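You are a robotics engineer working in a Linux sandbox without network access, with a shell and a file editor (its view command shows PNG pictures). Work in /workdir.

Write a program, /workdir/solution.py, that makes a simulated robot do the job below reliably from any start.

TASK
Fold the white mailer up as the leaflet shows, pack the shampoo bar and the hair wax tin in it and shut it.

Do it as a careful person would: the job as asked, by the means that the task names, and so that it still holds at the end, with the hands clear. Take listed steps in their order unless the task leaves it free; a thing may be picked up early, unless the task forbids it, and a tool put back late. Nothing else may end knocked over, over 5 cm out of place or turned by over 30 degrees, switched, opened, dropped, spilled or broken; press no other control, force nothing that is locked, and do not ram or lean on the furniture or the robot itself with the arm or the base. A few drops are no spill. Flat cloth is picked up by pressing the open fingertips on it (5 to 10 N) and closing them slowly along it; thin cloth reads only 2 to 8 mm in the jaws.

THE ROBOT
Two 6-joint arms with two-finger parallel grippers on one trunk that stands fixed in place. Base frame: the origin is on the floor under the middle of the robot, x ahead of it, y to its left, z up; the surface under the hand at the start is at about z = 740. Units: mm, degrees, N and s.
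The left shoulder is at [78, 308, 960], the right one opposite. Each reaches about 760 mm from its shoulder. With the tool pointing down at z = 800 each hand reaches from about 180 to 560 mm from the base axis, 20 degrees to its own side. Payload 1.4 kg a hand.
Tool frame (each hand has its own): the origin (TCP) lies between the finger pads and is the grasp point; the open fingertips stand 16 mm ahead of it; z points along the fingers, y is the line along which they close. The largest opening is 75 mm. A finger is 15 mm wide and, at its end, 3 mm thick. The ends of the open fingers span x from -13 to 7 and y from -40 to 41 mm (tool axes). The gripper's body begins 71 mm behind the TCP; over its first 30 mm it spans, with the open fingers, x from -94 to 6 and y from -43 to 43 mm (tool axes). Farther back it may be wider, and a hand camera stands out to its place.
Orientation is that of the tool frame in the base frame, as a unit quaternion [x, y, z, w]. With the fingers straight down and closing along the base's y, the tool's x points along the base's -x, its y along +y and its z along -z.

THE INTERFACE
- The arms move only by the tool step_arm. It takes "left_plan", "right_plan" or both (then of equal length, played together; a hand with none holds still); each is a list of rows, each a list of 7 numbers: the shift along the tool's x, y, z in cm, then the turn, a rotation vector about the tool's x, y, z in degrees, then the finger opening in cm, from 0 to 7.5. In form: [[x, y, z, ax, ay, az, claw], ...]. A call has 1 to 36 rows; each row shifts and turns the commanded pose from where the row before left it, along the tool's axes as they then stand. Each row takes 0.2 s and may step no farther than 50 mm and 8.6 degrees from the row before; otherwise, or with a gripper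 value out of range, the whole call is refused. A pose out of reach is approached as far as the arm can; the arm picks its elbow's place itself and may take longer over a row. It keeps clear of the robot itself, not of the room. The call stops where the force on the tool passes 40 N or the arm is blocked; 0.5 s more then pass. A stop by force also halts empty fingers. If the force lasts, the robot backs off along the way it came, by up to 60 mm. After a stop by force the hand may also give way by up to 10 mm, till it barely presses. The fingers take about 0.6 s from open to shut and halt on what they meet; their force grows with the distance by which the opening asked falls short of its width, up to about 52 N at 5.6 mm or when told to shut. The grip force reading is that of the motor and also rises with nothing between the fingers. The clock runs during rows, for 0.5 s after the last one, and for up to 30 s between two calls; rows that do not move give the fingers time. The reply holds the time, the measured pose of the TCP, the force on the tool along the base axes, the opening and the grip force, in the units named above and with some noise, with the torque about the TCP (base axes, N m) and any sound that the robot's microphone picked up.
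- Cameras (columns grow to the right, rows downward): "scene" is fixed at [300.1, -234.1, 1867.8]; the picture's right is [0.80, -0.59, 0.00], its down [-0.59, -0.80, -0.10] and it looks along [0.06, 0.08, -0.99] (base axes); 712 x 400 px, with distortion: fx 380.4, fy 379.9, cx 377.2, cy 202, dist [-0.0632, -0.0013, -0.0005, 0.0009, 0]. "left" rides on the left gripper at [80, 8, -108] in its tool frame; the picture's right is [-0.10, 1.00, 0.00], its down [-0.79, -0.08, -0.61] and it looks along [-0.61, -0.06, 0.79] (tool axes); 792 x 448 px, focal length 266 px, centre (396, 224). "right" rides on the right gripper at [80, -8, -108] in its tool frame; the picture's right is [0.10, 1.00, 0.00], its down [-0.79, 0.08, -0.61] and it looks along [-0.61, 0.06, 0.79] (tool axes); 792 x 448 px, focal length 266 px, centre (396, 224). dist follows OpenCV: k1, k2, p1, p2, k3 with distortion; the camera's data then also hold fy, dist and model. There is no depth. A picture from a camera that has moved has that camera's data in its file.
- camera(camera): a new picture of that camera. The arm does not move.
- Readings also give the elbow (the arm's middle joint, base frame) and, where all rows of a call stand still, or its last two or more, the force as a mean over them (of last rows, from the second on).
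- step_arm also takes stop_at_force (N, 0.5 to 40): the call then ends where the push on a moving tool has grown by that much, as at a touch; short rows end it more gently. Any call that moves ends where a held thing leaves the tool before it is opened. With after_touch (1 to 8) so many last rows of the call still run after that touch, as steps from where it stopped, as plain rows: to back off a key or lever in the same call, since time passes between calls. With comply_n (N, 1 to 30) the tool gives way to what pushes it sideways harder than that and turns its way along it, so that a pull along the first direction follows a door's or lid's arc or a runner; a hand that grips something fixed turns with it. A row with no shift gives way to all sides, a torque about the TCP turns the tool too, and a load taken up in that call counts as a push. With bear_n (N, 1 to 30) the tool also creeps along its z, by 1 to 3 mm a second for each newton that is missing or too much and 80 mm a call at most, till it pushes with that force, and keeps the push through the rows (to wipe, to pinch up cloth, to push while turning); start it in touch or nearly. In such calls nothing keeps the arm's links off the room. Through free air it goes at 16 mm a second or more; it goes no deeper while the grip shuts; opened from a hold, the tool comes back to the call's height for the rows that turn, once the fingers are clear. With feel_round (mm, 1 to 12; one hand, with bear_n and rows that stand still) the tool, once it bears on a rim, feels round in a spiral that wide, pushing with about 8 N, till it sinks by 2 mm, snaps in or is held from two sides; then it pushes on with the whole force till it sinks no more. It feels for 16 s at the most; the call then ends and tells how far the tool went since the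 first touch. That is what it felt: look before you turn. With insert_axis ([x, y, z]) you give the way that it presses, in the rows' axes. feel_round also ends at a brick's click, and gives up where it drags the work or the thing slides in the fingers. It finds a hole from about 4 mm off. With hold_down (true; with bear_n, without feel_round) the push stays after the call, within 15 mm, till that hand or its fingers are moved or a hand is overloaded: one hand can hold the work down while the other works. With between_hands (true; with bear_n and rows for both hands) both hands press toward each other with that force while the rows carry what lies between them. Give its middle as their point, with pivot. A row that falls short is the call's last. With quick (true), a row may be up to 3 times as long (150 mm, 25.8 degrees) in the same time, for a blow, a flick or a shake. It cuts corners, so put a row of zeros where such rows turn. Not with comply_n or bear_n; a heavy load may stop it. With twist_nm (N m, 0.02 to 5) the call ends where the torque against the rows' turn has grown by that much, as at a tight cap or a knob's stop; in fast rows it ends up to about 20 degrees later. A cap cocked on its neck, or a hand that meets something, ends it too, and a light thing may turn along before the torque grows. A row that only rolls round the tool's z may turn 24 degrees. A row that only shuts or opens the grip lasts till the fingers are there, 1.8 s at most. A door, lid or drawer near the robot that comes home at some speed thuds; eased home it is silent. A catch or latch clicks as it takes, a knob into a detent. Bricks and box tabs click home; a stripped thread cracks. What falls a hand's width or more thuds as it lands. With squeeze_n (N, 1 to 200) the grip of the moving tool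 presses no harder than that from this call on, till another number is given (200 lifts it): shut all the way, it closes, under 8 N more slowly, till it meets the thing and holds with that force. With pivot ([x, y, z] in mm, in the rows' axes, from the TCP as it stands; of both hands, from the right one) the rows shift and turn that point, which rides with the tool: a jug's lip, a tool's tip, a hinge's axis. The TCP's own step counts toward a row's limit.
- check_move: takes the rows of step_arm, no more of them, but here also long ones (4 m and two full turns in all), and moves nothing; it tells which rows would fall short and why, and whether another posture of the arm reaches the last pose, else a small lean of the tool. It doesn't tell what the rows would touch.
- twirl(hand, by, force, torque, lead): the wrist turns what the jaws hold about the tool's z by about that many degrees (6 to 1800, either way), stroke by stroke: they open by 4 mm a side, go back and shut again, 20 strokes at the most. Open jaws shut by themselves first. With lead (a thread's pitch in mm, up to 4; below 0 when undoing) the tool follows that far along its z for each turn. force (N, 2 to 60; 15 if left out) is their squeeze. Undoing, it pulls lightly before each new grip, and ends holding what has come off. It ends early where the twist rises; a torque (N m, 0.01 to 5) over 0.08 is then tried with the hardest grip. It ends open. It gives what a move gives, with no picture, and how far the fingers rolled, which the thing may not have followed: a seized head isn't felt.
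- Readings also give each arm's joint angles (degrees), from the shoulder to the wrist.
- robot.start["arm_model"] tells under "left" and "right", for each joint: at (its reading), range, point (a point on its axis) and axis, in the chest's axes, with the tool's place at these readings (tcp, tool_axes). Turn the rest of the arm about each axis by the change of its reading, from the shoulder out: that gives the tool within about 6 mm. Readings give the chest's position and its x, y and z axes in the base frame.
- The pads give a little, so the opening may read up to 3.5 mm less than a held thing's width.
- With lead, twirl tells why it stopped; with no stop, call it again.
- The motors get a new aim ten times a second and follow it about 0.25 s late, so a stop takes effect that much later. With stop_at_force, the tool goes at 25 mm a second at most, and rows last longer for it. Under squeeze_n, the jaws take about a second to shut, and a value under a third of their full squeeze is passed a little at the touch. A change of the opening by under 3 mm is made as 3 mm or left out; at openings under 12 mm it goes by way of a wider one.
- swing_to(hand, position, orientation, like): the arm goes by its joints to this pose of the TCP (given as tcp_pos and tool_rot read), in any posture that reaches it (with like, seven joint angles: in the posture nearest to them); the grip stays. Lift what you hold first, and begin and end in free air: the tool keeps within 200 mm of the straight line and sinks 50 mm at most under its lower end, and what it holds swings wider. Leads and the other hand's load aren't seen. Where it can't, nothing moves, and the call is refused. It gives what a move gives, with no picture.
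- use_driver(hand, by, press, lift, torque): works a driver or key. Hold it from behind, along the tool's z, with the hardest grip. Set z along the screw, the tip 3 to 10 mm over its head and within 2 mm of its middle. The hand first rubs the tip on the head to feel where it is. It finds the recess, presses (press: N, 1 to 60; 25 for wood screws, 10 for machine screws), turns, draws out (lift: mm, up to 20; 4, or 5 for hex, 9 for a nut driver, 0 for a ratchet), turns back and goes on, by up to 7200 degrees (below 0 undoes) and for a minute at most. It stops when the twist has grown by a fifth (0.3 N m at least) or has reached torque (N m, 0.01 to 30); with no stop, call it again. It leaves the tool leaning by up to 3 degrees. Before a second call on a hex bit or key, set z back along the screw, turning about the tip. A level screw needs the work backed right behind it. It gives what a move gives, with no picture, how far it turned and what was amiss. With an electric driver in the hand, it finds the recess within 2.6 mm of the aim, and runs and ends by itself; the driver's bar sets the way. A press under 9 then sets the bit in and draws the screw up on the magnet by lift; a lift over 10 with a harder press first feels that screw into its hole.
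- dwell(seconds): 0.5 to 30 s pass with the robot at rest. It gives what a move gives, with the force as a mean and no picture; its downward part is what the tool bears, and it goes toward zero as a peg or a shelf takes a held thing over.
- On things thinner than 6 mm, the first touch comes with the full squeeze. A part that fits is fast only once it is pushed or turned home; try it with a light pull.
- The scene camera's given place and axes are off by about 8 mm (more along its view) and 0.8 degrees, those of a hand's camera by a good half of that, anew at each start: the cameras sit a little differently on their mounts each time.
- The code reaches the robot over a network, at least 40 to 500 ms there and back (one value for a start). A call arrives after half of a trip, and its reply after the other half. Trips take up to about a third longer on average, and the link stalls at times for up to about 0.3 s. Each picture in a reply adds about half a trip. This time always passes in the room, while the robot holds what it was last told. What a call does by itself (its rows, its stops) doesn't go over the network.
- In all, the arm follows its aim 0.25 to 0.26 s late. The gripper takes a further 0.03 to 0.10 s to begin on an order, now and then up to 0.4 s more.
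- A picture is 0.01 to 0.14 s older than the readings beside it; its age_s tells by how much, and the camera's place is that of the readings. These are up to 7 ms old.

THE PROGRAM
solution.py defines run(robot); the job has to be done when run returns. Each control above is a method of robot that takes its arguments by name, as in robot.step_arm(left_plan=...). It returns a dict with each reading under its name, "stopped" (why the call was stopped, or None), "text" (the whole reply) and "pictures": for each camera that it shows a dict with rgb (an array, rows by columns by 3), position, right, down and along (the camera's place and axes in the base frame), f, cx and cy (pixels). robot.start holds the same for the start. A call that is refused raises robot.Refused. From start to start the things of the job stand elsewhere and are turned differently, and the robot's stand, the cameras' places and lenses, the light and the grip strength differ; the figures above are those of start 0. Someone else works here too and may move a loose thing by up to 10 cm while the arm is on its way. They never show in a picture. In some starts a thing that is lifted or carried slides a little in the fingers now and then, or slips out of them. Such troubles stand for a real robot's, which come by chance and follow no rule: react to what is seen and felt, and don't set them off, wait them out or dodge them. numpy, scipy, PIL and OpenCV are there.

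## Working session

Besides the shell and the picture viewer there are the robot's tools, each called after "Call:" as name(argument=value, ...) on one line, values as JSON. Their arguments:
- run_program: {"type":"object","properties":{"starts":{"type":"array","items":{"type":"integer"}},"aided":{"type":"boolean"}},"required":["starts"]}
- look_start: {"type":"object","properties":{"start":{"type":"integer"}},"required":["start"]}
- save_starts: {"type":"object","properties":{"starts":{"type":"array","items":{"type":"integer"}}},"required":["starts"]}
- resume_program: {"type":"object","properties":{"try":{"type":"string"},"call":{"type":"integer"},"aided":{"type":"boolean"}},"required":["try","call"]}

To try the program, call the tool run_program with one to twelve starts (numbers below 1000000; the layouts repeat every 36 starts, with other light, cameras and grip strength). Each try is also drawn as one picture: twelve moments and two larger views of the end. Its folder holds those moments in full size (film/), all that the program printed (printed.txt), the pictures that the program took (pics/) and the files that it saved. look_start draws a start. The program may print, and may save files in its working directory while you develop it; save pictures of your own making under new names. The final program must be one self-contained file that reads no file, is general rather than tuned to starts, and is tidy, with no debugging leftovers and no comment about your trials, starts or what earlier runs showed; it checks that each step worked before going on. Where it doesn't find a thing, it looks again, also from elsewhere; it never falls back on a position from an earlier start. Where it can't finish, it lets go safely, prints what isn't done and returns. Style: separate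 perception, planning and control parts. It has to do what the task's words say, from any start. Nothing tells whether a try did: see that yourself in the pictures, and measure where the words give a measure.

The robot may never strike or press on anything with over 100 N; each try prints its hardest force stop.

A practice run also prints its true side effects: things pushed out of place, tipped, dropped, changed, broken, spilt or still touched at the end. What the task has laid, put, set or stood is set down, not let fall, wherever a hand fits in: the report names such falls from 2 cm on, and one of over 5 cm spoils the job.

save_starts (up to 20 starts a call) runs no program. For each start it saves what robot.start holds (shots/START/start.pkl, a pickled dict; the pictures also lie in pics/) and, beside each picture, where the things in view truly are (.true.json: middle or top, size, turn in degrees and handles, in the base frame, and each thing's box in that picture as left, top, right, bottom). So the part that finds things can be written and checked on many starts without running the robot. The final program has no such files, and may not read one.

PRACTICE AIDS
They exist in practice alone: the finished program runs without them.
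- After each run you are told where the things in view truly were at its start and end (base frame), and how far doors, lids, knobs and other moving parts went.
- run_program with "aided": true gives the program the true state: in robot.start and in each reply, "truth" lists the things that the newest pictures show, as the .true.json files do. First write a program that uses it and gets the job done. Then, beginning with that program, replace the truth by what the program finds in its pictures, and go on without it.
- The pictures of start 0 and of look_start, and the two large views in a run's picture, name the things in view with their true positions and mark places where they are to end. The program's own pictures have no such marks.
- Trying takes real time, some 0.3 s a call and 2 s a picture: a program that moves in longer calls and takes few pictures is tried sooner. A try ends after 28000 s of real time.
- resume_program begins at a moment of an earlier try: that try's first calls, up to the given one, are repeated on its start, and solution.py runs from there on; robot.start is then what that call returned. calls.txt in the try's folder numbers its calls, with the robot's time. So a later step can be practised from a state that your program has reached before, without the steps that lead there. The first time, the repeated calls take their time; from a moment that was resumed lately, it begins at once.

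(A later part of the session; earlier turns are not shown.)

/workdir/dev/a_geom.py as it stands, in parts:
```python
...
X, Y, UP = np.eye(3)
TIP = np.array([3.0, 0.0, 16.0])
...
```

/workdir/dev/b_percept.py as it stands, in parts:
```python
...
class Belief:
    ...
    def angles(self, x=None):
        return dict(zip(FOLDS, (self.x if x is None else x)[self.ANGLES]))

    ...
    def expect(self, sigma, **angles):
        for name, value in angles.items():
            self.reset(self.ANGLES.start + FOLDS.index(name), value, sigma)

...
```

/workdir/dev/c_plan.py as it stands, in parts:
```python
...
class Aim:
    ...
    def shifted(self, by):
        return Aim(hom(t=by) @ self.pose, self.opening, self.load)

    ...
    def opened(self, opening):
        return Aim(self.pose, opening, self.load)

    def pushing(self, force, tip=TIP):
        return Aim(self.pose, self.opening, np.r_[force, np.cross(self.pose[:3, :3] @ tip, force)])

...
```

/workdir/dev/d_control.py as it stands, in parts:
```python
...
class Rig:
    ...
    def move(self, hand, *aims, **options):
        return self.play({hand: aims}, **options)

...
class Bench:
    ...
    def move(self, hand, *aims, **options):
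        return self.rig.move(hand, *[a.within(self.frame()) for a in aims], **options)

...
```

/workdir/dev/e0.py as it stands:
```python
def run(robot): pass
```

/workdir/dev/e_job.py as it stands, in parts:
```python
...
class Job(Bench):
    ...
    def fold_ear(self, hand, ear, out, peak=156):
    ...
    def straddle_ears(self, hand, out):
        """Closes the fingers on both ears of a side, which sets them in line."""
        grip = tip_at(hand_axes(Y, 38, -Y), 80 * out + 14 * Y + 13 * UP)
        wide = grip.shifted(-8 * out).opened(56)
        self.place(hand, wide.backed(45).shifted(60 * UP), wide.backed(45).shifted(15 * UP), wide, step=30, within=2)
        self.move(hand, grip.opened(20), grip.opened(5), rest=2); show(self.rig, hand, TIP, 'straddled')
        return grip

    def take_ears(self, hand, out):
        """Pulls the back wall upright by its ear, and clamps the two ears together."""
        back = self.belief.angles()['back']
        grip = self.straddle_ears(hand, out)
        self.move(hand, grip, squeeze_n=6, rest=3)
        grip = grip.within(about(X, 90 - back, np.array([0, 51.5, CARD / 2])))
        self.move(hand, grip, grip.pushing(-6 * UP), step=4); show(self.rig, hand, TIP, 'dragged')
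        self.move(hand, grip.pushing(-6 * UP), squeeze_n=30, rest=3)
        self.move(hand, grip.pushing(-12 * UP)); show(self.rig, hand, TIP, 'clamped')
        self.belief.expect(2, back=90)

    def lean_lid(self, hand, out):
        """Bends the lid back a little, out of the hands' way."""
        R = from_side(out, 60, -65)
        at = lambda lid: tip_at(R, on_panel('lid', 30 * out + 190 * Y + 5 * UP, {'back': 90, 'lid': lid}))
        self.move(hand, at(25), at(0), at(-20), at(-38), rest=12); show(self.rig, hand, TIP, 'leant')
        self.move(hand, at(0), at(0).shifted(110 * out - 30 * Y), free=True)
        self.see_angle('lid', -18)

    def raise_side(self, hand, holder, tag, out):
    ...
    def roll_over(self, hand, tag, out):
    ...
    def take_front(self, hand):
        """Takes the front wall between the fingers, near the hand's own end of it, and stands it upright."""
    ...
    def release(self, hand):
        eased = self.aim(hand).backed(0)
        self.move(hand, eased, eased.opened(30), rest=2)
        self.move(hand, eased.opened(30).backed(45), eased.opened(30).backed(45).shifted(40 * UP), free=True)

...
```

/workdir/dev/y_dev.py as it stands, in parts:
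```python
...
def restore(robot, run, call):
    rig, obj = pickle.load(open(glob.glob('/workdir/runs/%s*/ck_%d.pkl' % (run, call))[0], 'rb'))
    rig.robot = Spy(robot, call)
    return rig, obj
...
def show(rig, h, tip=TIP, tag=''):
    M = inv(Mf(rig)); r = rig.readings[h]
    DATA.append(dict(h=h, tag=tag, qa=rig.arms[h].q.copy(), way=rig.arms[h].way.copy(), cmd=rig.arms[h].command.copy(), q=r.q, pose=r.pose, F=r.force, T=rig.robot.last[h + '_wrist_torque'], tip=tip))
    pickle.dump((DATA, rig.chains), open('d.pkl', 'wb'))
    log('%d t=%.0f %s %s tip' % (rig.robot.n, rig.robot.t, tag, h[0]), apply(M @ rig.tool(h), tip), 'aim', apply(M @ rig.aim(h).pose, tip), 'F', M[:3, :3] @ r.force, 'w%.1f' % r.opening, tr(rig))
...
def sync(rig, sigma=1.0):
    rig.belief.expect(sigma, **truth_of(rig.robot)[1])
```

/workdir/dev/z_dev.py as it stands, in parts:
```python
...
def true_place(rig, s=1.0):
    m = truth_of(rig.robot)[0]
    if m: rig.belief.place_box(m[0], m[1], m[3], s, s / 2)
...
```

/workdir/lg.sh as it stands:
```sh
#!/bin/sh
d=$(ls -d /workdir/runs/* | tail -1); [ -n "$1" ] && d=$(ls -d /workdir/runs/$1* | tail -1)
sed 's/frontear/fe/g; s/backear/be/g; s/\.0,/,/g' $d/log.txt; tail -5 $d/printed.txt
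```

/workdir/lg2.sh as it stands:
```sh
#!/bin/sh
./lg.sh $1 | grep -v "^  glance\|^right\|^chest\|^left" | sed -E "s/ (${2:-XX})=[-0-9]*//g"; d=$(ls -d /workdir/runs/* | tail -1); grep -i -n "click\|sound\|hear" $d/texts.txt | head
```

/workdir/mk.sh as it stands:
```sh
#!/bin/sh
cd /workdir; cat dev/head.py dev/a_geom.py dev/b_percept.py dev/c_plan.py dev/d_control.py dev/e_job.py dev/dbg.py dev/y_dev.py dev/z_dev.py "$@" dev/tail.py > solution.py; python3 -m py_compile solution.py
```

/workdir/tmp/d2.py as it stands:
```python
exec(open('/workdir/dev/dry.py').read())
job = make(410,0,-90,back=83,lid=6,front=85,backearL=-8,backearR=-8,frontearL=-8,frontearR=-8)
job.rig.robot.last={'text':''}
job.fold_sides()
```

View /workdir/start0/pics/000_scene.png

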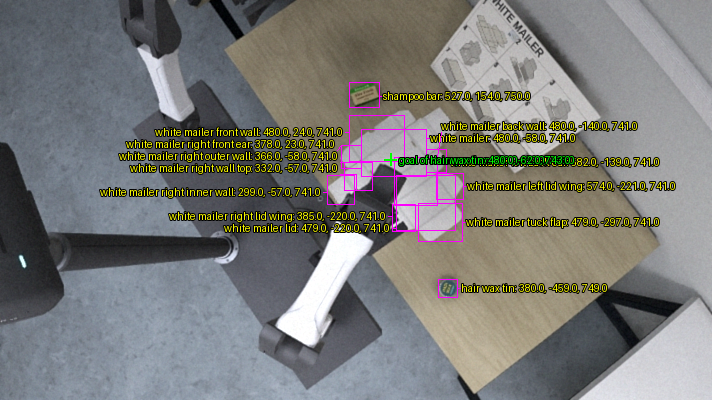

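```bash
cd /workdir; ls runs | tail -25; ./lg2.sh 054 | cut -c1-260; ./lg2.sh 053 | cut -c1-260 | tail -40
```

```text
038_start26
039_start26
040_start26
041_start26
042_start26
043_start26
044_start26
045_start26
046_start26
047_start26
048_start26
049_start26
050_start26
051_start26
052_start26
053_start26
054_start26
055_start0
055_start10
055_start25
055_start4
055_start5
055_start62
055_start9
055_start98
152 t=259 pinched l tip [-46.5 -50.   35.2] aim [-48.  -51.5  33. ] F [-1.7 -5.2  2. ] w2.7 T[415, -1, 742, -91, 0] front=89 feL=-9 back=81 beL=-8 lid=7 feR=-9
157 t=271 ear70 r tip [91.5 29.8 14.1] aim [92.4 28.  14.5] F [ 1.1  3.3 -2.4] w0.0 T[415, -1, 742, -91, 0] beR=66 front=89 feL=-9 feR=-9 back=82 beL=-8
158 t=274 reached 155 M 45 r tip [56.5 38.6 11.1] aim [55.6 39.  12.7] F [ 1.9 -4.3  3.5] w0.0 T[415, -1, 742, -91, 0] beR=158 front=89 feL=-9 back=71 feR=-9 lid=7
  see 163 beR 94.5 T[415, -1, 742, -91, 0] front=89 feL=-9 beR=94 feR=-9 back=71 beL=-8
166 t=295 ear70 r tip [ 91.7 -24.8  18.6] aim [ 92.4 -26.4  17.8] F [ 2.7 -1.9  2.1] w0.0 T[415, -1, 742, -91, 0] feR=78 front=90 feL=-9 beR=94 back=71 beL=-8
167 t=299 reached 159 M 45 r tip [ 55.9 -39.5  18.4] aim [ 55.6 -37.5  17.6] F [ 0.9 -0.6 -0.7] w0.0 T[415, -1, 742, -91, 0] feR=160 front=90 feL=-9 beR=94 back=71 beL=-8
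  see 172 feR 94.9 T[415, -1, 742, -91, 0] front=89 feL=-9 feR=95 beR=94 back=71 beL=-8
173 t=318 nudged r tip [103.6  70.3 112.7] aim [105.   70.  113.7] F [ 0.3 -6.9  1.7] w0.0 T[415, -1, 742, -91, 0] wingR=1 front=89 feL=-9 beR=94 lid=7 back=85 beL=-8 feR=95
  see 176 back 84.9 T[415, -1, 742, -91, 0] front=89 feL=-9 wingR=1 back=85 beL=-8 feR=95 lid=7
checkpoint 176
179 t=330 straddled r tip [79.7 14.9 14.1] aim [80. 14. 13.] F [-0.3 -0.5 -1.3] w6.1 T[415, -1, 742, -91, 0] beR=92 feR=93 front=90 feL=-9 back=85 wingR=1 beL=-8
181 t=334 dragged r tip [79.3 10.6  6.9] aim [80.  13.1  9.6] F [0.2 0.8 4.4] w2.7 T[415, -1, 741, -91, 0] beR=90 feR=90 front=90 feL=-9 back=93 outerL=1 wingR=1 beL=-8
183 t=337 clamped r tip [79.   8.7  4.5] aim [80.  13.1  9.6] F [-2.2  0.7  9.1] w2.3 T[415, -1, 741, -91, 0] beR=90 feR=90 outerR=1 front=90 feL=-9 back=93 outerL=1 wingR=1 beL=-8
checkpoint 186
187 t=350 leant l tip [-25.   86.7 122.5] aim [-30.   95.3 126.6] F [-0.2 -5.5  0.9] w0.0 T[416, -1, 741, -91, 0] beR=90 feR=90 outerR=1 lid=-34 back=93 front=90 wingR=1 beL=-8
  see 190 lid -16.2 T[416, -1, 741, -91, 0] beR=90 feR=90 outerR=1 back=93 front=90 wingR=1 lid=-16 beL=-8 feL=-9
193 t=362 ear70 l tip [-94.1  30.9  11.2] aim [-92.4  25.8   9.3] F [-3.1  4.  -2. ] w0.0 T[416, -1, 741, -91, 0] beL=58 beR=90 feR=90 outerR=1 feL=-9 back=93 front=90
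194 t=365 reached 240 M 45 l tip [-76.3  56.2   8.5] aim [-55.6  36.9   9.8] F [-6.8 -5.3  5.4] w0.0 T[418, -3, 741, -92, 0] beL=70 beR=90 feR=90 outerR=1 back=93 front=89
  see 199 beL 36.2 T[412, -6, 741, -88, 0] beR=92 feR=93 outerR=1 beL=36 back=93 front=85 feL=-9
204 t=388 ear70 l tip [-92.1 -20.5  21.1] aim [-92.4 -27.7  19.6] F [-1.6 -3.7  0.7] w0.0 T[416, -4, 741, -91, 0] feL=85 beR=91 feR=91 outerR=1 beL=36 back=93 front=91
205 t=392 reached 160 M 45 l tip [-54.2 -40.2  18.8] aim [-55.6 -38.8  18.6] F [-0.   4.4 -2.2] w0.0 T[416, -4, 741, -91, 0] feL=172 beR=91 feR=91 outerR=1 front=91 beL=36 back=93 wingR=1
  see 210 feL 102.3 T[415, -4, 741, -91, 0] beR=91 feR=91 outerR=1 feL=102 beL=36 back=93 front=91
214 t=414 straddled l tip [-80.7  12.2  12.3] aim [-80.  14.  13.] F [-0.6 -0.4 -0.9] w4.2 T[415, -4, 741, -91, 0] beR=91 feR=91 feL=92 beL=36 outerR=1 back=93 front=91
checkpoint 216
217 t=420 tipped r tip [79.8 11.7  8.4] aim [78.4 13.1 10.4] F [-4.9  3.   0. ] w2.3 T[414, -5, 751, -90, 7] beR=91 feR=91 outerR=7 feL=92 beL=36 back=93 front=91
222 t=428 under l tip [-192.7  -15.1    2. ] aim [-193.2  -15.     1.5] F [-3.3  5.5 -3.6] w0.0 T[413, -5, 751, -90, 7] beR=91 feR=91 outerR=7 back=93 front=91 wingR=1 beL=36
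223 t=431 down r tip [76.8  7.   4.4] aim [76.5 13.1  9.3] F [ 2.4 -4.  13.1] w2.7 T[414, -5, 741, -90, 0] beR=91 innerL=8 feR=91 outerR=1 topL=9 back=92 outerL=2 front=85 wingR=1 beL=36
225 t=432 o15 l tip [-189.6  -16.4   27. ] aim [-190.2  -15.    27.1] F [-2.   2.7 -4.3] w0.0 T[414, -5, 741, -90, 0] beR=91 innerL=14 feR=91 outerR=1 topL=21 back=92 outerL=2 front=85 wingR=1 beL=36
226 t=434 o25 l tip [-184.6  -15.7   43.4] aim [-184.2  -15.    45.3] F [-3.2  4.2 -2. ] w0.0 T[414, -5, 741, -90, 0] beR=91 feR=91 outerR=1 innerL=14 topL=35 back=92 front=85 outerL=2 wingR=1 beL=36
227 t=435 o40 l tip [-164.2  -14.7   76.1] aim [-169.4  -15.    69.9] F [-0.8  2.  -0.9] w0.0 T[414, -5, 741, -90, 0] beR=91 feR=91 outerR=1 innerL=-1 topL=19 back=93 front=85 wingR=1 beL=36
228 t=437 o60 l tip [-134.5  -14.9  100.4] aim [-140.8  -15.    95.3] F [-0.1  2.3 -0.2] w0.0 T[414, -5, 741, -90, 0] beR=91 feR=91 outerR=1 back=93 front=85 feL=92 innerL=-1 wingR=1 beL=36
229 t=439 o80 l tip [-98.6 -15.4 112.6] aim [-105.3  -15.   109.3] F [-3.3 -2.9  1.4] w0.0 T[414, -5, 741, -90, 0] beR=91 feR=91 outerR=1 back=93 front=85 feL=92 wingR=1 beL=36
230 t=440 o95 l tip [-69.7 -15.3 113.3] aim [-76.6 -15.  111.3] F [-1.6 -1.9 -0.6] w0.0 T[414, -5, 741, -90, 0] beR=91 feR=91 outerR=1 back=93 feL=92 front=85 wingR=1 lid=-16 beL=36
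checkpoint 231
232 t=443 roll 45 l tip [-41.6  -8.8  93.7] aim [-51.1  -0.   99.4] F [-1.3 -0.9  2.3] w0.0 T[414, -5, 741, -90, 0] beR=91 feR=91 outerR=1 feL=92 lid=-16 back=93 front=85 beL=36 wingR=1
233 t=445 roll 60 l tip [-35.7  -9.4  83.5] aim [-43.   -0.   90.1] F [-3.6 -4.6  1.5] w28.9 T[414, -5, 741, -90, 0] beR=91 feR=91 outerR=1 feL=92 lid=-16 front=85 back=93 beL=36 wingR=1
234 t=446 roll 75 l tip [-30.6 -10.6  70.6] aim [-37.5  -0.   79.2] F [-2.8 -3.   1.6] w62.7 T[414, -5, 741, -90, 0] beR=91 feR=91 outerR=1 feL=92 beL=36 front=85 back=93 lid=-16
235 t=448 roll 90 l tip [-31.7 -12.4  56.5] aim [-34.9  -0.   67.2] F [-0.9 -1.8  0.1] w65.7 T[414, -5, 741, -90, 0] beR=91 feR=91 outerR=1 feL=92 beL=36 front=85 back=93 lid=-16
236 t=449 roll 105 l tip [-39.6 -15.4  39.8] aim [-35.4  -0.   55. ] F [0.7 0.7 1.5] w65.7 T[414, -5, 741, -90, 0] beR=91 feL=92 feR=91 outerR=1 beL=36 front=85 back=93 topL=19
237 t=451 roll 120 l tip [-48.2 -14.8  28.8] aim [-39.1  -0.   43.9] F [1.4 0.4 2.5] w58.5 T[414, -5, 741, -90, 0] feL=92 beR=91 feR=91 outerR=1 beL=36 front=85 topL=19 back=93
238 t=452 roll 135 l tip [-53.9 -10.7  24.6] aim [-45.3  -0.   34.9] F [-1.  -1.2  0.6] w47.9 T[414, -5, 741, -90, 0] feL=92 beR=91 feR=91 outerR=1 beL=36 topL=19 front=85 back=93
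239 t=453 roll 150 l tip [-53.4  -2.2  26.4] aim [-53.7  -0.   27.8] F [1.  1.1 0.6] w33.8 T[414, -5, 741, -90, 0] beR=91 feL=92 feR=91 outerR=1 beL=36 front=85 topL=19 back=93
240 t=454 roll 165 l tip [-63.7  -2.6  21. ] aim [-63.6  -0.   23.1] F [ 0.3 -0.4  2. ] w23.6 T[414, -5, 741, -90, 0] feL=92 beR=91 feR=91 outerR=1 beL=36 topL=19 front=85 back=93
241 t=456 shut l tip [-80.5  -1.9  21.8] aim [-80.  -0.  22.] F [1.7 1.6 0. ] w2.3 T[414, -5, 741, -90, 0] feL=92 beR=91 feR=91 outerR=1 beL=36 topL=19 front=85 back=93
checkpoint 241
242 t=458 down 6 l tip [-81.   -3.   20.7] aim [-80.  -0.  22.] F [-0.6 -0.9  4. ] w2.3 T[414, -5, 741, -90, 0] feL=92 beR=91 feR=91 outerR=1 beL=36 topL=19 front=86 back=93
243 t=459 down 12 l tip [-81.9  -2.8  17.9] aim [-80.  -0.  22.] F [1.8 2.6 8.4] w2.3 T[414, -5, 741, -90, 0] feL=90 beR=91 feR=91 outerR=1 beL=36 topL=19 front=89 back=93 innerL=-1
checkpoint 243
54 t=108 peak 112 wait 0 r tip [-1.4 29.7 58.1] aim [ 0.  35.6 49. ] F [2.4 1.8 0.1] w0.0 T[388, -17, 741, -175, 0] back=110 lid=10 tuck=1
55 t=110 back r tip [-1.5 84.6 49. ] aim [ 0.  84.6 39.1] F [2.5 1.7 3.1] w0.0 T[388, -17, 741, -175, 0] lid=10 back=56 tuck=1
56 t=113 peak 112 wait 0 r tip [-1.5 29.2 57.7] aim [ 0.  35.6 49. ] F [-0.6  1.2  1.4] w0.0 T[388, -17, 741, -175, 0] back=111 lid=10 tuck=1
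57 t=115 back r tip [-1.9 84.  39.9] aim [ 0.  84.6 39.1] F [ 1.6 -0.6  0.5] w0.0 T[388, -17, 741, -175, 0] back=55 lid=10 tuck=1
58 t=118 peak 112 wait 20 r tip [-0.2 35.7 47.5] aim [ 0.  35.6 49. ] F [-1.   2.4 -1.1] w0.0 T[388, -17, 741, -175, 0] back=108 lid=10 tuck=1
59 t=138 waited r tip [-0.2 35.7 47.5] aim [ 0.  35.6 49. ] F [-1.   2.4 -1.1] w0.0 T[388, -17, 741, -175, 0] back=108 lid=10 tuck=1
60 t=141 back r tip [-0.5 84.3 40.4] aim [ 0.  84.6 39.1] F [ 6.9 -2.4  2.8] w0.0 T[388, -17, 741, -175, 0] back=59 lid=10 tuck=1
61 t=144 peak 138 wait 0 r tip [-0.2 17.5 36.7] aim [ 0.  16.4 37.2] F [0.7 2.1 2.7] w0.0 T[388, -17, 741, -175, 0] back=133 lid=10 tuck=1
62 t=147 back r tip [-0.9 83.2 39.9] aim [ 0.  84.6 39.1] F [ 3.9 -0.5  0.3] w0.0 T[388, -17, 741, -175, 0] back=66 lid=10 tuck=1
63 t=150 peak 138 wait 0 r tip [ 1.  16.3 37.4] aim [ 0.  16.4 37.2] F [0.6 3.1 3.3] w0.0 T[388, -17, 741, -175, 0] back=134 lid=10 tuck=1
64 t=153 back r tip [-0.3 84.  40. ] aim [ 0.  84.6 39.1] F [-2.1 -0.8 -0.8] w0.0 T[388, -17, 741, -175, 0] back=70 lid=10 tuck=1
65 t=156 peak 138 wait 0 r tip [ 0.6 16.7 37.2] aim [ 0.  16.4 37.2] F [-3.1  2.9  0.6] w0.0 T[388, -17, 741, -175, 0] back=133 lid=10 tuck=1
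66 t=159 back r tip [ 0.7 83.3 40. ] aim [ 0.  84.6 39.1] F [-0.6  0.1 -0.4] w0.0 T[388, -17, 741, -175, 0] back=72 lid=10 tuck=1
67 t=162 peak 138 wait 8 r tip [ 1.6 16.1 37.5] aim [ 0.  16.4 37.2] F [-2.6  2.6  1.9] w0.0 T[388, -17, 741, -175, 0] back=134 lid=10 tuck=1
68 t=171 waited r tip [ 1.6 16.1 37.5] aim [ 0.  16.4 37.2] F [-2.6  2.6  1.9] w0.0 T[388, -17, 741, -175, 0] back=134 lid=10 tuck=1
69 t=174 back r tip [ 0.9 84.4 39.6] aim [ 0.  84.6 39.1] F [ 5.8 -0.4  1.7] w0.0 T[388, -17, 741, -175, 0] back=78 lid=10 tuck=1
70 t=177 peak 138 wait 30 r tip [ 1.4 15.8 38.1] aim [ 0.  16.4 37.2] F [1.6 1.9 3.7] w0.0 T[388, -17, 741, -175, 0] back=134 lid=10 tuck=1
71 t=208 waited r tip [ 1.4 15.8 38.1] aim [ 0.  16.4 37.2] F [1.6 1.9 3.7] w0.0 T[388, -17, 741, -175, 0] back=134 lid=10 tuck=1
72 t=211 back r tip [ 1.1 85.3 39.7] aim [ 0.  84.6 39.1] F [ 1.9 -1.7  1.6] w0.0 T[388, -17, 741, -175, 0] back=79 lid=10 tuck=1
73 t=214 peak 138 wait 30 r tip [ 1.8 16.1 37.6] aim [ 0.  16.4 37.2] F [2.  2.3 3.5] w0.0 T[388, -17, 741, -175, 0] back=134 lid=10 tuck=1
74 t=244 waited r tip [ 1.8 16.1 37.6] aim [ 0.  16.4 37.2] F [2.  2.3 3.5] w0.0 T[388, -17, 741, -175, 0] back=134 lid=10 tuck=1
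75 t=248 back r tip [ 0.9 84.7 40.6] aim [ 0.  84.6 39.1] F [-1.3 -1.2 -0.6] w0.0 T[388, -17, 741, -175, 0] back=79 lid=10 tuck=1
```

```bash
cd /workdir; python3 - <<'E'
import re
s=open('dev/e_job.py').read()
a=s.index("    def take_ears"); b=s.index("    def lean_lid")
s=s[:a]+'''    def take_ears(self, hand, out):
        """Clamps the two ears together and presses the fingertips on the floor panel, which draws the back wall up."""
        lift = np.clip(0.55 * (88 - self.belief.angles()['back']), 0, 6)
        grip = self.straddle_ears(hand, out).shifted(4 * Y - 10 * UP)
        self.move(hand, grip.shifted(lift * UP).opened(5), step=4); show(self.rig, hand, TIP, 'low')
        self.move(hand, grip.shifted(lift * UP), squeeze_n=30, rest=3); show(self.rig, hand, TIP, 'pinched')
        self.move(hand, grip.pushing(-3 * UP), grip.pushing(-12 * UP)); show(self.rig, hand, TIP, 'clamped')
        self.belief.expect(2, back=88)

'''+s[b:]
open('dev/e_job.py','w').write(s)
E
cat > dev/e7.py <<'E'
def run(robot):
    rig, _ = restore(robot, '054', 176)
    job = self = Job(rig); sync(rig); true_place(rig)
    self.take_ears('right', X)
    self.release('left')
    self.glance('left')
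    self.checkpoint()
    self.lean_lid('left', -X)
    for ear in ('backearL', 'frontearL'):
        self.fold_ear('left', ear, -X)
    self.straddle_ears('left', -X)
    self.release('left')
    self.checkpoint()
    self.raise_side('left', 'right', 'L', -X)
    self.checkpoint()
    self.roll_over('left', 'L', -X)
    self.glance('left', 'right')
E
./mk.sh dev/e0.py; python3 tmp/d2.py; ./mk.sh dev/e7.py
```

```text
fold_sides/take_front:1172 margin 60 l j3@0 | l:f1-front -5@0
fold_sides/fold_ear:1082 margin 36 r j5@3 | r:f0-backearR -4@0
fold_sides/fold_ear:1082 margin 43 r j5@10 | r:f0-frontearR -4@4
fold_ear/bend:932      margin 42 r j5@7 | r:body-wingR 6@3 r:rod-wingR 6@9
fold_sides/fold_ear:1085 margin 42 r j5@0 | r:body-wingR 6@7 r:rod-wingR 6@1
fold_sides/nudge_back:1097 margin 27 r j4@0 | r:f1-wingR 5@3
fold_sides/take_ears:1114 margin 54 r j3@0 | r:f3-frontearR -2@0
fold_sides/lean_lid:1122 margin 40 l j3@0 | l:f4-tuck -18@3 l:f3-tuck -9@2 l:f2-lid -7@3 l:f1-lid -7@2 l:f3-wingL 3@3
fold_sides/lean_lid:1123 margin 27 l j3@1 | l:f2-tuck -8@0 l:f1-lid -6@0
fold_sides/fold_ear:1081 margin 34 l j3@0 | l:f1-backearL 3@2
fold_sides/fold_ear:1082 margin 37 l j5@3 | l:f0-backearL -4@0
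fold_sides/fold_ear:1081 margin 39 l j5@0 | l:f1-frontearL -2@2
fold_sides/fold_ear:1082 margin 43 l j5@10 | l:f1-frontearL -5@2 l:f0-frontearL -4@5
fold_sides/straddle_ears:1106 margin 54 l j3@0 | l:f1-backearL 1@1 l:f2-frontearL 1@1
fold_sides/release:1178 margin 54 l j3@0 | l:f1-backearL 1@0 l:f2-frontearL 1@0
fold_sides/raise_side:1131 margin 49 r j3@1 | r:f3-frontearR -8@1
fold_sides/raise_side:1134 margin 54 r j3@0 | r:f3-frontearR -2@0
fold_sides/roll_over:1156 margin 57 l j3@1 | l:f1-outerL 2@1 l:f1-topL 2@1
fold_sides/roll_over:1156 margin 56 l j3@1 | l:f2-outerL 2@0 l:f1-topL 2@0 l:f1-outerL 2@1 l:f1-frontearL 5@1
fold_sides/roll_over:1159 margin 55 l j3@0 | l:f1-frontearL -2@0
fold_sides/roll_over:1163 margin 54 l j3@0 | l:f1-topL -5@0 l:f1-innerL -5@0 l:f1-outerL -5@0 l:f1-frontearL -2@0
fold_sides/roll_over:1163 margin 53 l j3@0 | l:f1-topL -5@0 l:f1-innerL -5@0 l:f1-outerL -5@0 l:f1-frontearL -2@0
```

Call:
resume_program(try="054_start26", call=176, aided=true)

```text
start 26: the program ran to its end; ended at 452 s after 65 calls; force stops 0; side effects: order box is still touched; order box right back ear is still touched; order box right side is still touched; order box left side is still touched; order box left inner is still touched; picture: runs/056_start26/film.png
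truly, at the start (base frame, mm): white mailer middle [343.0, -45.0, 741.0], turned -167.0 degrees; shampoo bar middle [443.0, 338.0, 750.0], turned 104.0 degrees; white mailer inside top [344.0, -49.0, 743.0], turned -167.0 degrees; hair wax tin middle [366.0, -389.0, 749.0], turned 51.0 degrees; white mailer front wall middle [325.0, 35.0, 741.0], turned to 0.0 degrees (shut 90.0, open 0.0); white mailer left front ear middle [425.0, 56.0, 741.0], turned to -0.0 degrees (shut 90.0, open 0.0); white mailer right front ear middle [225.0, 12.0, 741.0], turned to -0.0 degrees (shut 90.0, open 0.0); white mailer lid middle [378.0, -203.0, 741.0], turned to -0.0 degrees (shut 90.0, open 0.0); white mailer right lid wing middle [286.0, -224.0, 741.0], turned to 0.0 degrees (shut 90.0, open 0.0); white mailer tuck flap middle [395.0, -278.0, 741.0], turned to -0.0 degrees (shut 90.0, open 0.0); white mailer back wall middle [361.0, -125.0, 741.0], turned to -0.0 degrees (shut 90.0, open 0.0); white mailer right back ear middle [260.0, -146.0, 741.0], turned to 0.0 degrees (shut 90.0, open 0.0); white mailer left outer wall middle [454.0, -20.0, 741.0], turned to -0.0 degrees (shut 90.0, open 0.0); white mailer right outer wall middle [232.0, -69.0, 741.0], turned to -0.0 degrees (shut 90.0, open 0.0); white mailer left lid wing middle [470.0, -183.0, 741.0], turned to 0.0 degrees (shut 90.0, open 0.0); white mailer left wall top middle [487.0, -13.0, 741.0], turned to -0.0 degrees (shut 90.0, open 0.0)
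truly, at the end (base frame, mm): white mailer middle [418.0, -2.0, 741.0], turned -91.0 degrees; shampoo bar middle [443.0, 337.0, 750.0], turned 104.0 degrees; white mailer inside top [422.0, -2.0, 743.0], turned -91.0 degrees; hair wax tin middle [366.0, -389.0, 749.0], turned 51.0 degrees; white mailer left inner wall middle [420.0, 67.0, 779.0], turned to 109.9 degrees (shut 90.0, open 0.0); white mailer left outer wall middle [421.0, 82.0, 772.0], turned to 89.4 degrees (shut 90.0, open 0.0); white mailer left wall top middle [421.0, 79.0, 805.0], turned to 50.5 degrees (shut 90.0, open 0.0); white mailer right back ear middle [448.0, -82.0, 772.0], turned to 90.0 degrees (shut 90.0, open 0.0); white mailer left front ear middle [380.0, 79.0, 776.0], turned to 89.2 degrees (shut 90.0, open 0.0); white mailer right outer wall middle [416.0, -116.0, 742.0], turned to 0.7 degrees (shut 90.0, open 0.0); white mailer right front ear middle [376.0, -81.0, 776.0], turned to 89.9 degrees (shut 90.0, open 0.0); white mailer right wall top middle [415.0, -150.0, 742.0], turned to 0.0 degrees (shut 90.0, open 0.0); white mailer back wall middle [472.0, -3.0, 772.0], turned to 85.6 degrees (shut 90.0, open 0.0); white mailer front wall middle [357.0, 0.0, 770.0], turned to 70.3 degrees (shut 90.0, open 0.0); white mailer left lid wing middle [487.0, 91.0, 851.0], turned to -0.0 degrees (shut 90.0, open 0.0); white mailer right inner wall middle [414.0, -183.0, 743.0], turned to -0.0 degrees (shut 90.0, open 0.0)
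truly, parts that move: white mailer front wall turns from 90 (shut) to 0 (open) degrees: 0 at the start, 0 to 89.9 on the way, 70.3 at the end; white mailer left front ear turns from 90 (shut) to 0 (open) degrees: -0 at the start, -8.9 to 154.2 on the way, 89.2 at the end; white mailer right front ear turns from 90 (shut) to 0 (open) degrees: -0 at the start, -8.9 to 159.9 on the way, 89.9 at the end; white mailer lid turns from 90 (shut) to 0 (open) degrees: -0 at the start, -23.3 to 6.8 on the way, -7.2 at the end; white mailer right lid wing turns from 90 (shut) to 0 (open) degrees: 0 at the start, 0 to 0.7 on the way, 0.7 at the end; white mailer tuck flap turns from 90 (shut) to 0 (open) degrees: -0 at the start, -0 to 0.1 on the way, 0.1 at the end; white mailer back wall turns from 90 (shut) to 0 (open) degrees: -0 at the start, -0 to 85.6 on the way, 85.6 at the end; white mailer right back ear turns from 90 (shut) to 0 (open) degrees: 0 at the start, -8 to 159.4 on the way, 90 at the end
```

```bash
cd /workdir; ./lg2.sh "" "wingR|outerR|lid" | cut -c1-260
```

```text
178 t=329 straddled r tip [80.1 15.6 13.9] aim [80. 14. 13.] F [-0.6 -0.3 -1.1] w6.1 T[415, -1, 742, -91, 0] beR=92 feR=92 front=90 feL=-9 back=85 beL=-8
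179 t=330 low r tip [81.1 17.1  6.5] aim [80.  18.   4.7] F [ 1.7 -5.1  5.8] w6.1 T[415, -1, 741, -91, 0] beR=91 feR=92 front=89 feL=-9 back=85 beL=-8
180 t=332 pinched r tip [80.8 17.6  6.9] aim [80.  18.   4.7] F [ 0.7 -4.   2.8] w2.3 T[415, -1, 741, -91, 0] beR=90 feR=90 front=89 feL=-9 back=85 beL=-8
181 t=334 clamped r tip [78.9 14.   3. ] aim [80. 18.  3.] F [-1.  -3.3 14. ] w2.3 T[415, -1, 741, -91, 0] beR=90 feR=90 front=89 feL=-9 back=85 beL=-8
checkpoint 184
185 t=347 leant l tip [-27.2  88.8 123.5] aim [-30.   95.3 126.6] F [-0.7 -4.8  1.5] w0.0 T[416, -1, 741, -91, 0] beR=90 feR=90 back=85 front=85 beL=-8
  see 189 lid -7.3 T[416, -1, 741, -91, 0] beR=90 feR=90 back=85 front=85 beL=-8 feL=-9
192 t=359 ear70 l tip [-94.9  31.5  13. ] aim [-92.4  27.   12.5] F [-2.1  3.8 -1.7] w0.0 T[415, -2, 741, -90, 0] beL=56 beR=90 feR=90 feL=-9 back=86 front=85
194 t=363 reached 156 M 59 l tip [-55.5  38.2  10.3] aim [-55.6  38.1  11.6] F [-2.  -3.4 -0.9] w0.0 T[416, -2, 741, -90, 0] beL=172 beR=90 feR=90 back=86 feL=-9 front=85
  see 200 beL 102.0 T[416, -2, 741, -91, 0] beR=90 feR=90 beL=102 back=86 feL=-9 front=85
203 t=385 ear70 l tip [-91.7 -24.1  21. ] aim [-92.4 -27.6  19.6] F [-1.9 -3.   1.5] w0.0 T[418, -1, 741, -92, 0] feL=82 beR=90 feR=90 beL=102 back=86 front=90
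204 t=388 reached 163 M 45 l tip [-54.3 -41.7  18.6] aim [-55.6 -38.8  18.6] F [-0.5  1.2  0.4] w0.0 T[418, -1, 741, -91, 0] feL=154 beR=90 feR=90 front=71 beL=102 back=86
  see 210 feL 91.4 T[418, -1, 741, -91, 0] beR=90 feR=90 feL=91 beL=102 back=86 front=71
212 t=409 straddled l tip [-79.3  14.5  14.5] aim [-80.  14.  13.] F [-0.4 -0.5 -0.2] w5.7 T[418, -2, 741, -91, 0] beL=94 beR=90 feL=91 feR=90 back=86 front=71
checkpoint 214
215 t=415 tipped r tip [79.9 14.8  6.5] aim [80.5 15.   3.4] F [-2.8  4.8  1.2] w2.3 T[418, -2, 752, -91, 7] beR=90 feR=90 feL=91 beL=94 back=86 front=71
218 t=421 under l tip [-193.3  -15.7    0.9] aim [-193.2  -15.     1.5] F [-1.9  2.5 -2.1] w0.0 T[418, -2, 752, -91, 7] beR=90 feR=90 back=86 front=71
219 t=423 down r tip [78.  11.2  2.7] aim [79.9 15.   2.8] F [ 2.8 -3.4 14.8] w2.7 T[418, -2, 741, -91, 0] beR=90 innerL=3 feR=90 topL=4 back=85 outerL=7 front=71 feL=91
221 t=425 o15 l tip [-188.8  -16.6   27.7] aim [-190.2  -15.    27.1] F [-1.2 -1.3 -1.3] w0.0 T[418, -2, 741, -91, 0] beR=90 innerL=7 feR=90 topL=8 back=85 outerL=14 front=71 feL=91
222 t=426 o25 l tip [-182.1  -14.2   47.3] aim [-184.2  -15.    45.3] F [-3.3  6.8 -3.4] w0.0 T[418, -2, 741, -91, 0] beR=90 innerL=7 feR=90 topL=8 back=85 outerL=22 front=71 feL=91
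223 t=428 o40 l tip [-167.5  -12.4   72.3] aim [-169.4  -15.    69.9] F [-2.8  3.7 -1.3] w0.0 T[418, -2, 741, -91, 0] beR=90 innerL=7 feR=90 topL=8 back=85 outerL=36 front=71 feL=91
224 t=430 o60 l tip [-139.   -12.6   98. ] aim [-140.8  -15.    95.3] F [-2.6  6.7 -1.7] w0.0 T[418, -2, 741, -91, 0] beR=90 innerL=7 feR=90 topL=8 back=86 outerL=55 front=71 feL=91
225 t=432 o80 l tip [-101.8  -13.5  112.6] aim [-105.3  -15.   109.3] F [-0.4  2.1 -0.7] w0.0 T[418, -2, 741, -91, 0] beR=90 innerL=7 feR=90 topL=8 back=86 feL=91 outerL=76 front=71
226 t=433 o95 l tip [-73.5 -15.2 112.3] aim [-76.6 -15.  111.3] F [-3.3 -2.8  0.6] w0.0 T[418, -2, 741, -91, 0] beR=90 innerL=7 feR=90 topL=8 back=86 feL=91 outerL=91 front=71
checkpoint 227
228 t=436 roll 45 l tip [-47.6  -4.5  95.4] aim [-51.1  -0.   99.4] F [-3.4 -3.   1.2] w0.0 T[418, -2, 741, -91, 0] beR=90 innerL=14 feR=90 topL=37 feL=94 outerL=91 beL=102 back=86
229 t=438 roll 60 l tip [-34.9  -4.4  89.4] aim [-43.   -0.   90.1] F [-1.2 -2.1  3.1] w28.9 T[418, -2, 741, -91, 0] innerL=14 beR=90 topL=51 feR=90 feL=96 outerL=91 beL=104 back=86
230 t=439 roll 75 l tip [-26.3  -3.8  78.3] aim [-37.5  -0.   79.2] F [ 0.4 -0.4  3.3] w62.3 T[418, -2, 741, -91, 0] innerL=13 beR=90 topL=66 feR=90 outerL=89 feL=94 beL=102 back=86
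231 t=440 roll 90 l tip [-25.1  -3.7  66.6] aim [-34.9  -0.   67.2] F [2.5 2.3 1.3] w65.4 T[418, -2, 741, -91, 0] innerL=22 beR=90 topL=70 feR=90 outerL=88 feL=94 beL=102 front=72 back=86
232 t=442 roll 105 l tip [-27.6  -4.   52.5] aim [-35.4  -0.   55. ] F [1.5 1.2 3.3] w65.4 T[418, -2, 741, -91, 0] innerL=37 beR=90 topL=70 outerL=88 feL=94 feR=90 beL=102 front=72 back=86
233 t=443 roll 120 l tip [-34.7  -4.1  41.3] aim [-39.1  -0.   43.9] F [-0.6 -3.   2.8] w58.9 T[418, -2, 741, -91, 0] innerL=56 topL=65 beR=90 outerL=87 feL=88 beL=102 feR=90 front=71 back=86
234 t=444 roll 135 l tip [-43.5  -2.8  37.6] aim [-45.3  -0.   34.9] F [3.4 1.9 3.5] w47.1 T[418, -2, 741, -91, 0] innerL=66 topL=64 beR=90 outerL=87 feL=88 beL=97 feR=90 front=71 back=86
235 t=445 roll 150 l tip [-54.8  -1.1  33. ] aim [-53.7  -0.   27.8] F [-4.9 -7.2  7.5] w31.9 T[418, -2, 741, -91, 0] innerL=88 topL=58 outerL=90 beR=90 feL=93 beL=97 feR=90 front=71 back=86
236 t=446 roll 165 l tip [-63.5   0.3  31.8] aim [-63.6  -0.   23.1] F [ 3.2 -0.3  5.4] w24.7 T[418, -2, 741, -91, 0] innerL=101 topL=54 outerL=90 beR=90 feL=92 beL=95 feR=90 front=71 back=86
237 t=448 shut l tip [-77.    0.4  31.5] aim [-80.  -0.  22.] F [ 0.5 -2.2  5.3] w21.7 T[418, -2, 741, -91, 0] innerL=108 outerL=89 topL=51 beR=90 feL=89 beL=91 feR=90 back=86 front=71
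checkpoint 237
238 t=450 down 6 l tip [-77.7   0.   30.5] aim [-80.  -0.  22.] F [ 2.3 -1.3  9. ] w21.3 T[418, -2, 741, -91, 0] innerL=109 outerL=89 topL=50 beR=90 feL=89 beL=91 feR=90 back=86 front=70
239 t=451 down 12 l tip [-78.1  -0.6  27.8] aim [-80.  -0.  22.] F [ 0.2 -2.1 12.6] w21.3 T[418, -2, 741, -91, 0] innerL=110 outerL=89 topL=50 beR=90 feL=89 beL=91 feR=90 back=86 front=70
```

```bash
cd /workdir; cat > dev/e7.py <<'E'
def run(robot):
    rig, _ = restore(robot, '056', 214)
    job = self = Job(rig); sync(rig); true_place(rig)
    self.glance('left')
    self.take_front('left'); show(rig, 'left', TIP, 'front')
    self.release('left'); show(rig, 'left', TIP, 'released')
    self.checkpoint()
    self.raise_side('left', 'right', 'L', -X)
    self.checkpoint()
    self.roll_over('left', 'L', -X)
    self.glance('left', 'right')
E
./mk.sh dev/e7.py
```

```text
(no output)
```

Call:
resume_program(try="056_start26", call=214, aided=true)

```text
start 26: the program ran to its end; ended at 467 s after 35 calls; force stops 0; side effects: order box is still touched; order box right front ear is still touched; order box right back ear is still touched; order box right side is still touched; order box left side is still touched; order box left roll is still touched; picture: runs/057_start26/film.png
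truly, at the start (base frame, mm): white mailer middle [343.0, -45.0, 741.0], turned -167.0 degrees; shampoo bar middle [443.0, 338.0, 750.0], turned 104.0 degrees; white mailer inside top [344.0, -49.0, 743.0], turned -167.0 degrees; hair wax tin middle [366.0, -389.0, 749.0], turned 51.0 degrees; white mailer front wall middle [325.0, 35.0, 741.0], turned to 0.0 degrees (shut 90.0, open 0.0); white mailer left front ear middle [425.0, 56.0, 741.0], turned to -0.0 degrees (shut 90.0, open 0.0); white mailer right front ear middle [225.0, 12.0, 741.0], turned to -0.0 degrees (shut 90.0, open 0.0); white mailer lid middle [378.0, -203.0, 741.0], turned to -0.0 degrees (shut 90.0, open 0.0); white mailer right lid wing middle [286.0, -224.0, 741.0], turned to 0.0 degrees (shut 90.0, open 0.0); white mailer tuck flap middle [395.0, -278.0, 741.0], turned to -0.0 degrees (shut 90.0, open 0.0); white mailer back wall middle [361.0, -125.0, 741.0], turned to -0.0 degrees (shut 90.0, open 0.0); white mailer right back ear middle [260.0, -146.0, 741.0], turned to 0.0 degrees (shut 90.0, open 0.0); white mailer left outer wall middle [454.0, -20.0, 741.0], turned to -0.0 degrees (shut 90.0, open 0.0); white mailer right outer wall middle [232.0, -69.0, 741.0], turned to -0.0 degrees (shut 90.0, open 0.0); white mailer left lid wing middle [470.0, -183.0, 741.0], turned to 0.0 degrees (shut 90.0, open 0.0); white mailer left wall top middle [487.0, -13.0, 741.0], turned to -0.0 degrees (shut 90.0, open 0.0)
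truly, at the end (base frame, mm): white mailer middle [423.0, -2.0, 741.0], turned -94.0 degrees; shampoo bar middle [442.0, 335.0, 750.0], turned 104.0 degrees; white mailer inside top [427.0, -2.0, 743.0], turned -94.0 degrees; hair wax tin middle [366.0, -389.0, 749.0], turned 51.0 degrees; white mailer left wall top middle [428.0, 77.0, 802.0], turned to 91.9 degrees (shut 90.0, open 0.0); white mailer right back ear middle [448.0, -84.0, 772.0], turned to 89.5 degrees (shut 90.0, open 0.0); white mailer left inner wall middle [426.0, 44.0, 796.0], turned to 8.6 degrees (shut 90.0, open 0.0); white mailer right outer wall middle [415.0, -116.0, 742.0], turned to 0.4 degrees (shut 90.0, open 0.0); white mailer right front ear middle [386.0, -80.0, 772.0], turned to 89.6 degrees (shut 90.0, open 0.0); white mailer left outer wall middle [428.0, 81.0, 772.0], turned to 91.0 degrees (shut 90.0, open 0.0); white mailer left front ear middle [396.0, 76.0, 772.0], turned to 99.4 degrees (shut 90.0, open 0.0); white mailer right wall top middle [413.0, -149.0, 742.0], turned to 0.0 degrees (shut 90.0, open 0.0); white mailer left lid wing middle [495.0, 88.0, 851.0], turned to -0.0 degrees (shut 90.0, open 0.0); white mailer back wall middle [476.0, -6.0, 772.0], turned to 85.6 degrees (shut 90.0, open 0.0); white mailer front wall middle [369.0, 2.0, 772.0], turned to 85.1 degrees (shut 90.0, open 0.0); white mailer right inner wall middle [410.0, -182.0, 742.0], turned to -0.0 degrees (shut 90.0, open 0.0)
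truly, parts that move: white mailer front wall turns from 90 (shut) to 0 (open) degrees: 0 at the start, 0 to 89.9 on the way, 85.1 at the end; white mailer left front ear turns from 90 (shut) to 0 (open) degrees: -0 at the start, -8.9 to 154.2 on the way, 99.4 at the end; white mailer right front ear turns from 90 (shut) to 0 (open) degrees: -0 at the start, -0 to 94.9 on the way, 89.6 at the end; white mailer lid turns from 90 (shut) to 0 (open) degrees: -0 at the start, -23.3 to 6.8 on the way, -7.2 at the end; white mailer right lid wing turns from 90 (shut) to 0 (open) degrees: 0 at the start, 0 to 0.7 on the way, 0.7 at the end; white mailer tuck flap turns from 90 (shut) to 0 (open) degrees: -0 at the start, -0 to 0.1 on the way, 0.1 at the end; white mailer back wall turns from 90 (shut) to 0 (open) degrees: -0 at the start, -0 to 85.7 on the way, 85.6 at the end; white mailer right back ear turns from 90 (shut) to 0 (open) degrees: 0 at the start, 0 to 94.5 on the way, 89.5 at the end
```

```bash
cd /workdir; ./lg2.sh "" "wingR|outerR|lid|beR|feR" | cut -c1-260
```

```text
218 t=421 front l tip [-47.4 -51.8  32.2] aim [-48.  -51.5  33. ] F [-0.7 -4.3 -0.5] w2.7 T[418, -2, 742, -91, 0] feL=91 front=90 beL=94 back=86
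220 t=424 released l tip [-70.  -51.1 113.2] aim [-69.1 -51.5 112.7] F [-0.7 -1.  -1.5] w29.6 T[418, -2, 741, -91, 0] back=86 feL=91 front=85 beL=94
checkpoint 220
221 t=426 tipped r tip [79.6 15.2  6.3] aim [79.5 15.   3.5] F [-1.6  0.3  4.8] w2.3 T[418, -2, 752, -91, 7] feL=91 back=85 front=85 beL=94
226 t=436 under l tip [-193.8  -13.5    0.7] aim [-193.2  -15.     1.5] F [-2.4  3.6 -1.6] w0.0 T[418, -2, 752, -91, 7] back=85 front=85
227 t=438 down r tip [77.5 11.1  2.5] aim [78.9 15.   2.8] F [ 3.8 -5.4 16.4] w2.7 T[418, -2, 741, -91, 0] innerL=3 topL=3 back=86 outerL=7 front=85 feL=91
229 t=440 o15 l tip [-188.2  -14.4   28.9] aim [-190.2  -15.    27.1] F [-1.2  1.  -2.2] w0.0 T[418, -2, 741, -91, 0] innerL=7 topL=8 back=86 outerL=14 front=85 feL=91
230 t=441 o25 l tip [-182.2  -13.1   47.8] aim [-184.2  -15.    45.3] F [-4.4  8.2 -4.6] w0.0 T[418, -2, 741, -91, 0] innerL=7 topL=8 back=86 outerL=23 front=85 feL=91
231 t=443 o40 l tip [-167.   -11.1   73.9] aim [-169.4  -15.    69.9] F [-1.7  4.3 -2.3] w0.0 T[418, -2, 741, -91, 0] innerL=7 topL=8 back=86 outerL=36 front=85 feL=91
232 t=445 o60 l tip [-138.   -12.6   99.3] aim [-140.8  -15.    95.3] F [-1.1  3.3 -1.7] w0.0 T[418, -2, 741, -91, 0] innerL=7 topL=8 back=86 outerL=56 front=85 feL=91
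233 t=446 o80 l tip [-100.7  -13.   112.9] aim [-105.3  -15.   109.3] F [-0.9  2.  -0.2] w0.0 T[418, -2, 741, -91, 0] innerL=7 topL=8 back=86 outerL=77 feL=91 front=85
234 t=448 o95 l tip [-72.2 -13.6 113.3] aim [-76.6 -15.  111.3] F [-3.5 -1.9 -2.5] w0.0 T[418, -2, 741, -91, 0] innerL=8 topL=9 back=86 feL=91 outerL=90 front=85
checkpoint 235
236 t=451 roll 45 l tip [-46.6  -8.2  92.5] aim [-51.1  -0.   99.4] F [-6.2 -5.3  0.1] w0.0 T[418, -2, 741, -91, 0] innerL=13 topL=41 feL=93 outerL=91 back=86 beL=94
237 t=453 roll 60 l tip [-34.   -6.6  88.3] aim [-43.   -0.   90.1] F [0.1 2.7 1.8] w28.9 T[418, -2, 741, -91, 0] innerL=13 topL=53 feL=94 outerL=91 beL=95 back=86
238 t=454 roll 75 l tip [-24.7  -5.8  77.9] aim [-37.5  -0.   79.2] F [0.1 0.7 1.7] w61.9 T[418, -2, 741, -91, 0] innerL=12 topL=70 feL=91 outerL=87 beL=95 front=85 back=86
239 t=455 roll 90 l tip [-25.   -5.7  65.3] aim [-34.9  -0.   67.2] F [-2.  -2.3  2.3] w65.0 T[418, -2, 741, -91, 0] innerL=11 topL=84 feL=91 outerL=85 beL=95 front=85 back=86
240 t=457 roll 105 l tip [-33.1  -5.   61.5] aim [-35.4  -0.   55. ] F [-2.5 -2.3  7.4] w65.0 T[418, -2, 741, -91, 0] innerL=11 topL=92 feL=91 outerL=79 beL=95 front=85 back=86
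241 t=458 roll 120 l tip [-38.4  -4.5  60. ] aim [-39.1  -0.   43.9] F [ 1.2 -4.7 15.3] w60.0 T[418, -2, 741, -91, 0] innerL=13 topL=91 feL=90 outerL=80 beL=94 front=85 back=86
242 t=459 roll 135 l tip [-47.3  -3.   59.3] aim [-45.3  -0.   34.9] F [ 0.1 -7.  18.1] w47.9 T[419, -2, 741, -92, 0] innerL=14 topL=90 feL=91 outerL=82 beL=95 front=85 back=86
243 t=460 roll 150 l tip [-52.1   1.2  60.8] aim [-53.7  -0.   27.8] F [-2.3 -9.2 19.5] w33.4 T[420, -1, 741, -93, 0] topL=88 innerL=8 outerL=91 feL=95 beL=96 front=85 back=86
244 t=461 roll 165 l tip [-61.3   4.8  60.6] aim [-63.6  -0.   23.1] F [ 2.  -9.7 23.2] w24.3 T[422, -2, 741, -93, 0] topL=90 innerL=8 outerL=91 feL=98 beL=99 back=86 front=85
245 t=463 shut l tip [-77.    7.4  61.6] aim [-80.  -0.  22.] F [-1.8 -9.7 19.3] w13.3 T[423, -2, 741, -94, 0] topL=92 innerL=9 outerL=91 feL=100 beL=101 back=86 front=85
checkpoint 245
246 t=465 down 6 l tip [-78.1   6.7  60.3] aim [-80.  -0.  22.] F [ -2.8 -10.5  26.8] w13.3 T[423, -2, 741, -94, 0] topL=92 innerL=9 outerL=91 feL=100 beL=101 back=86 front=85
247 t=466 down 12 l tip [-79.5   5.   56.2] aim [-80.  -0.  22.] F [-2.7 -7.9 28.6] w13.3 T[423, -2, 741, -94, 0] topL=92 innerL=9 outerL=91 feL=99 beL=101 back=86 front=85
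```

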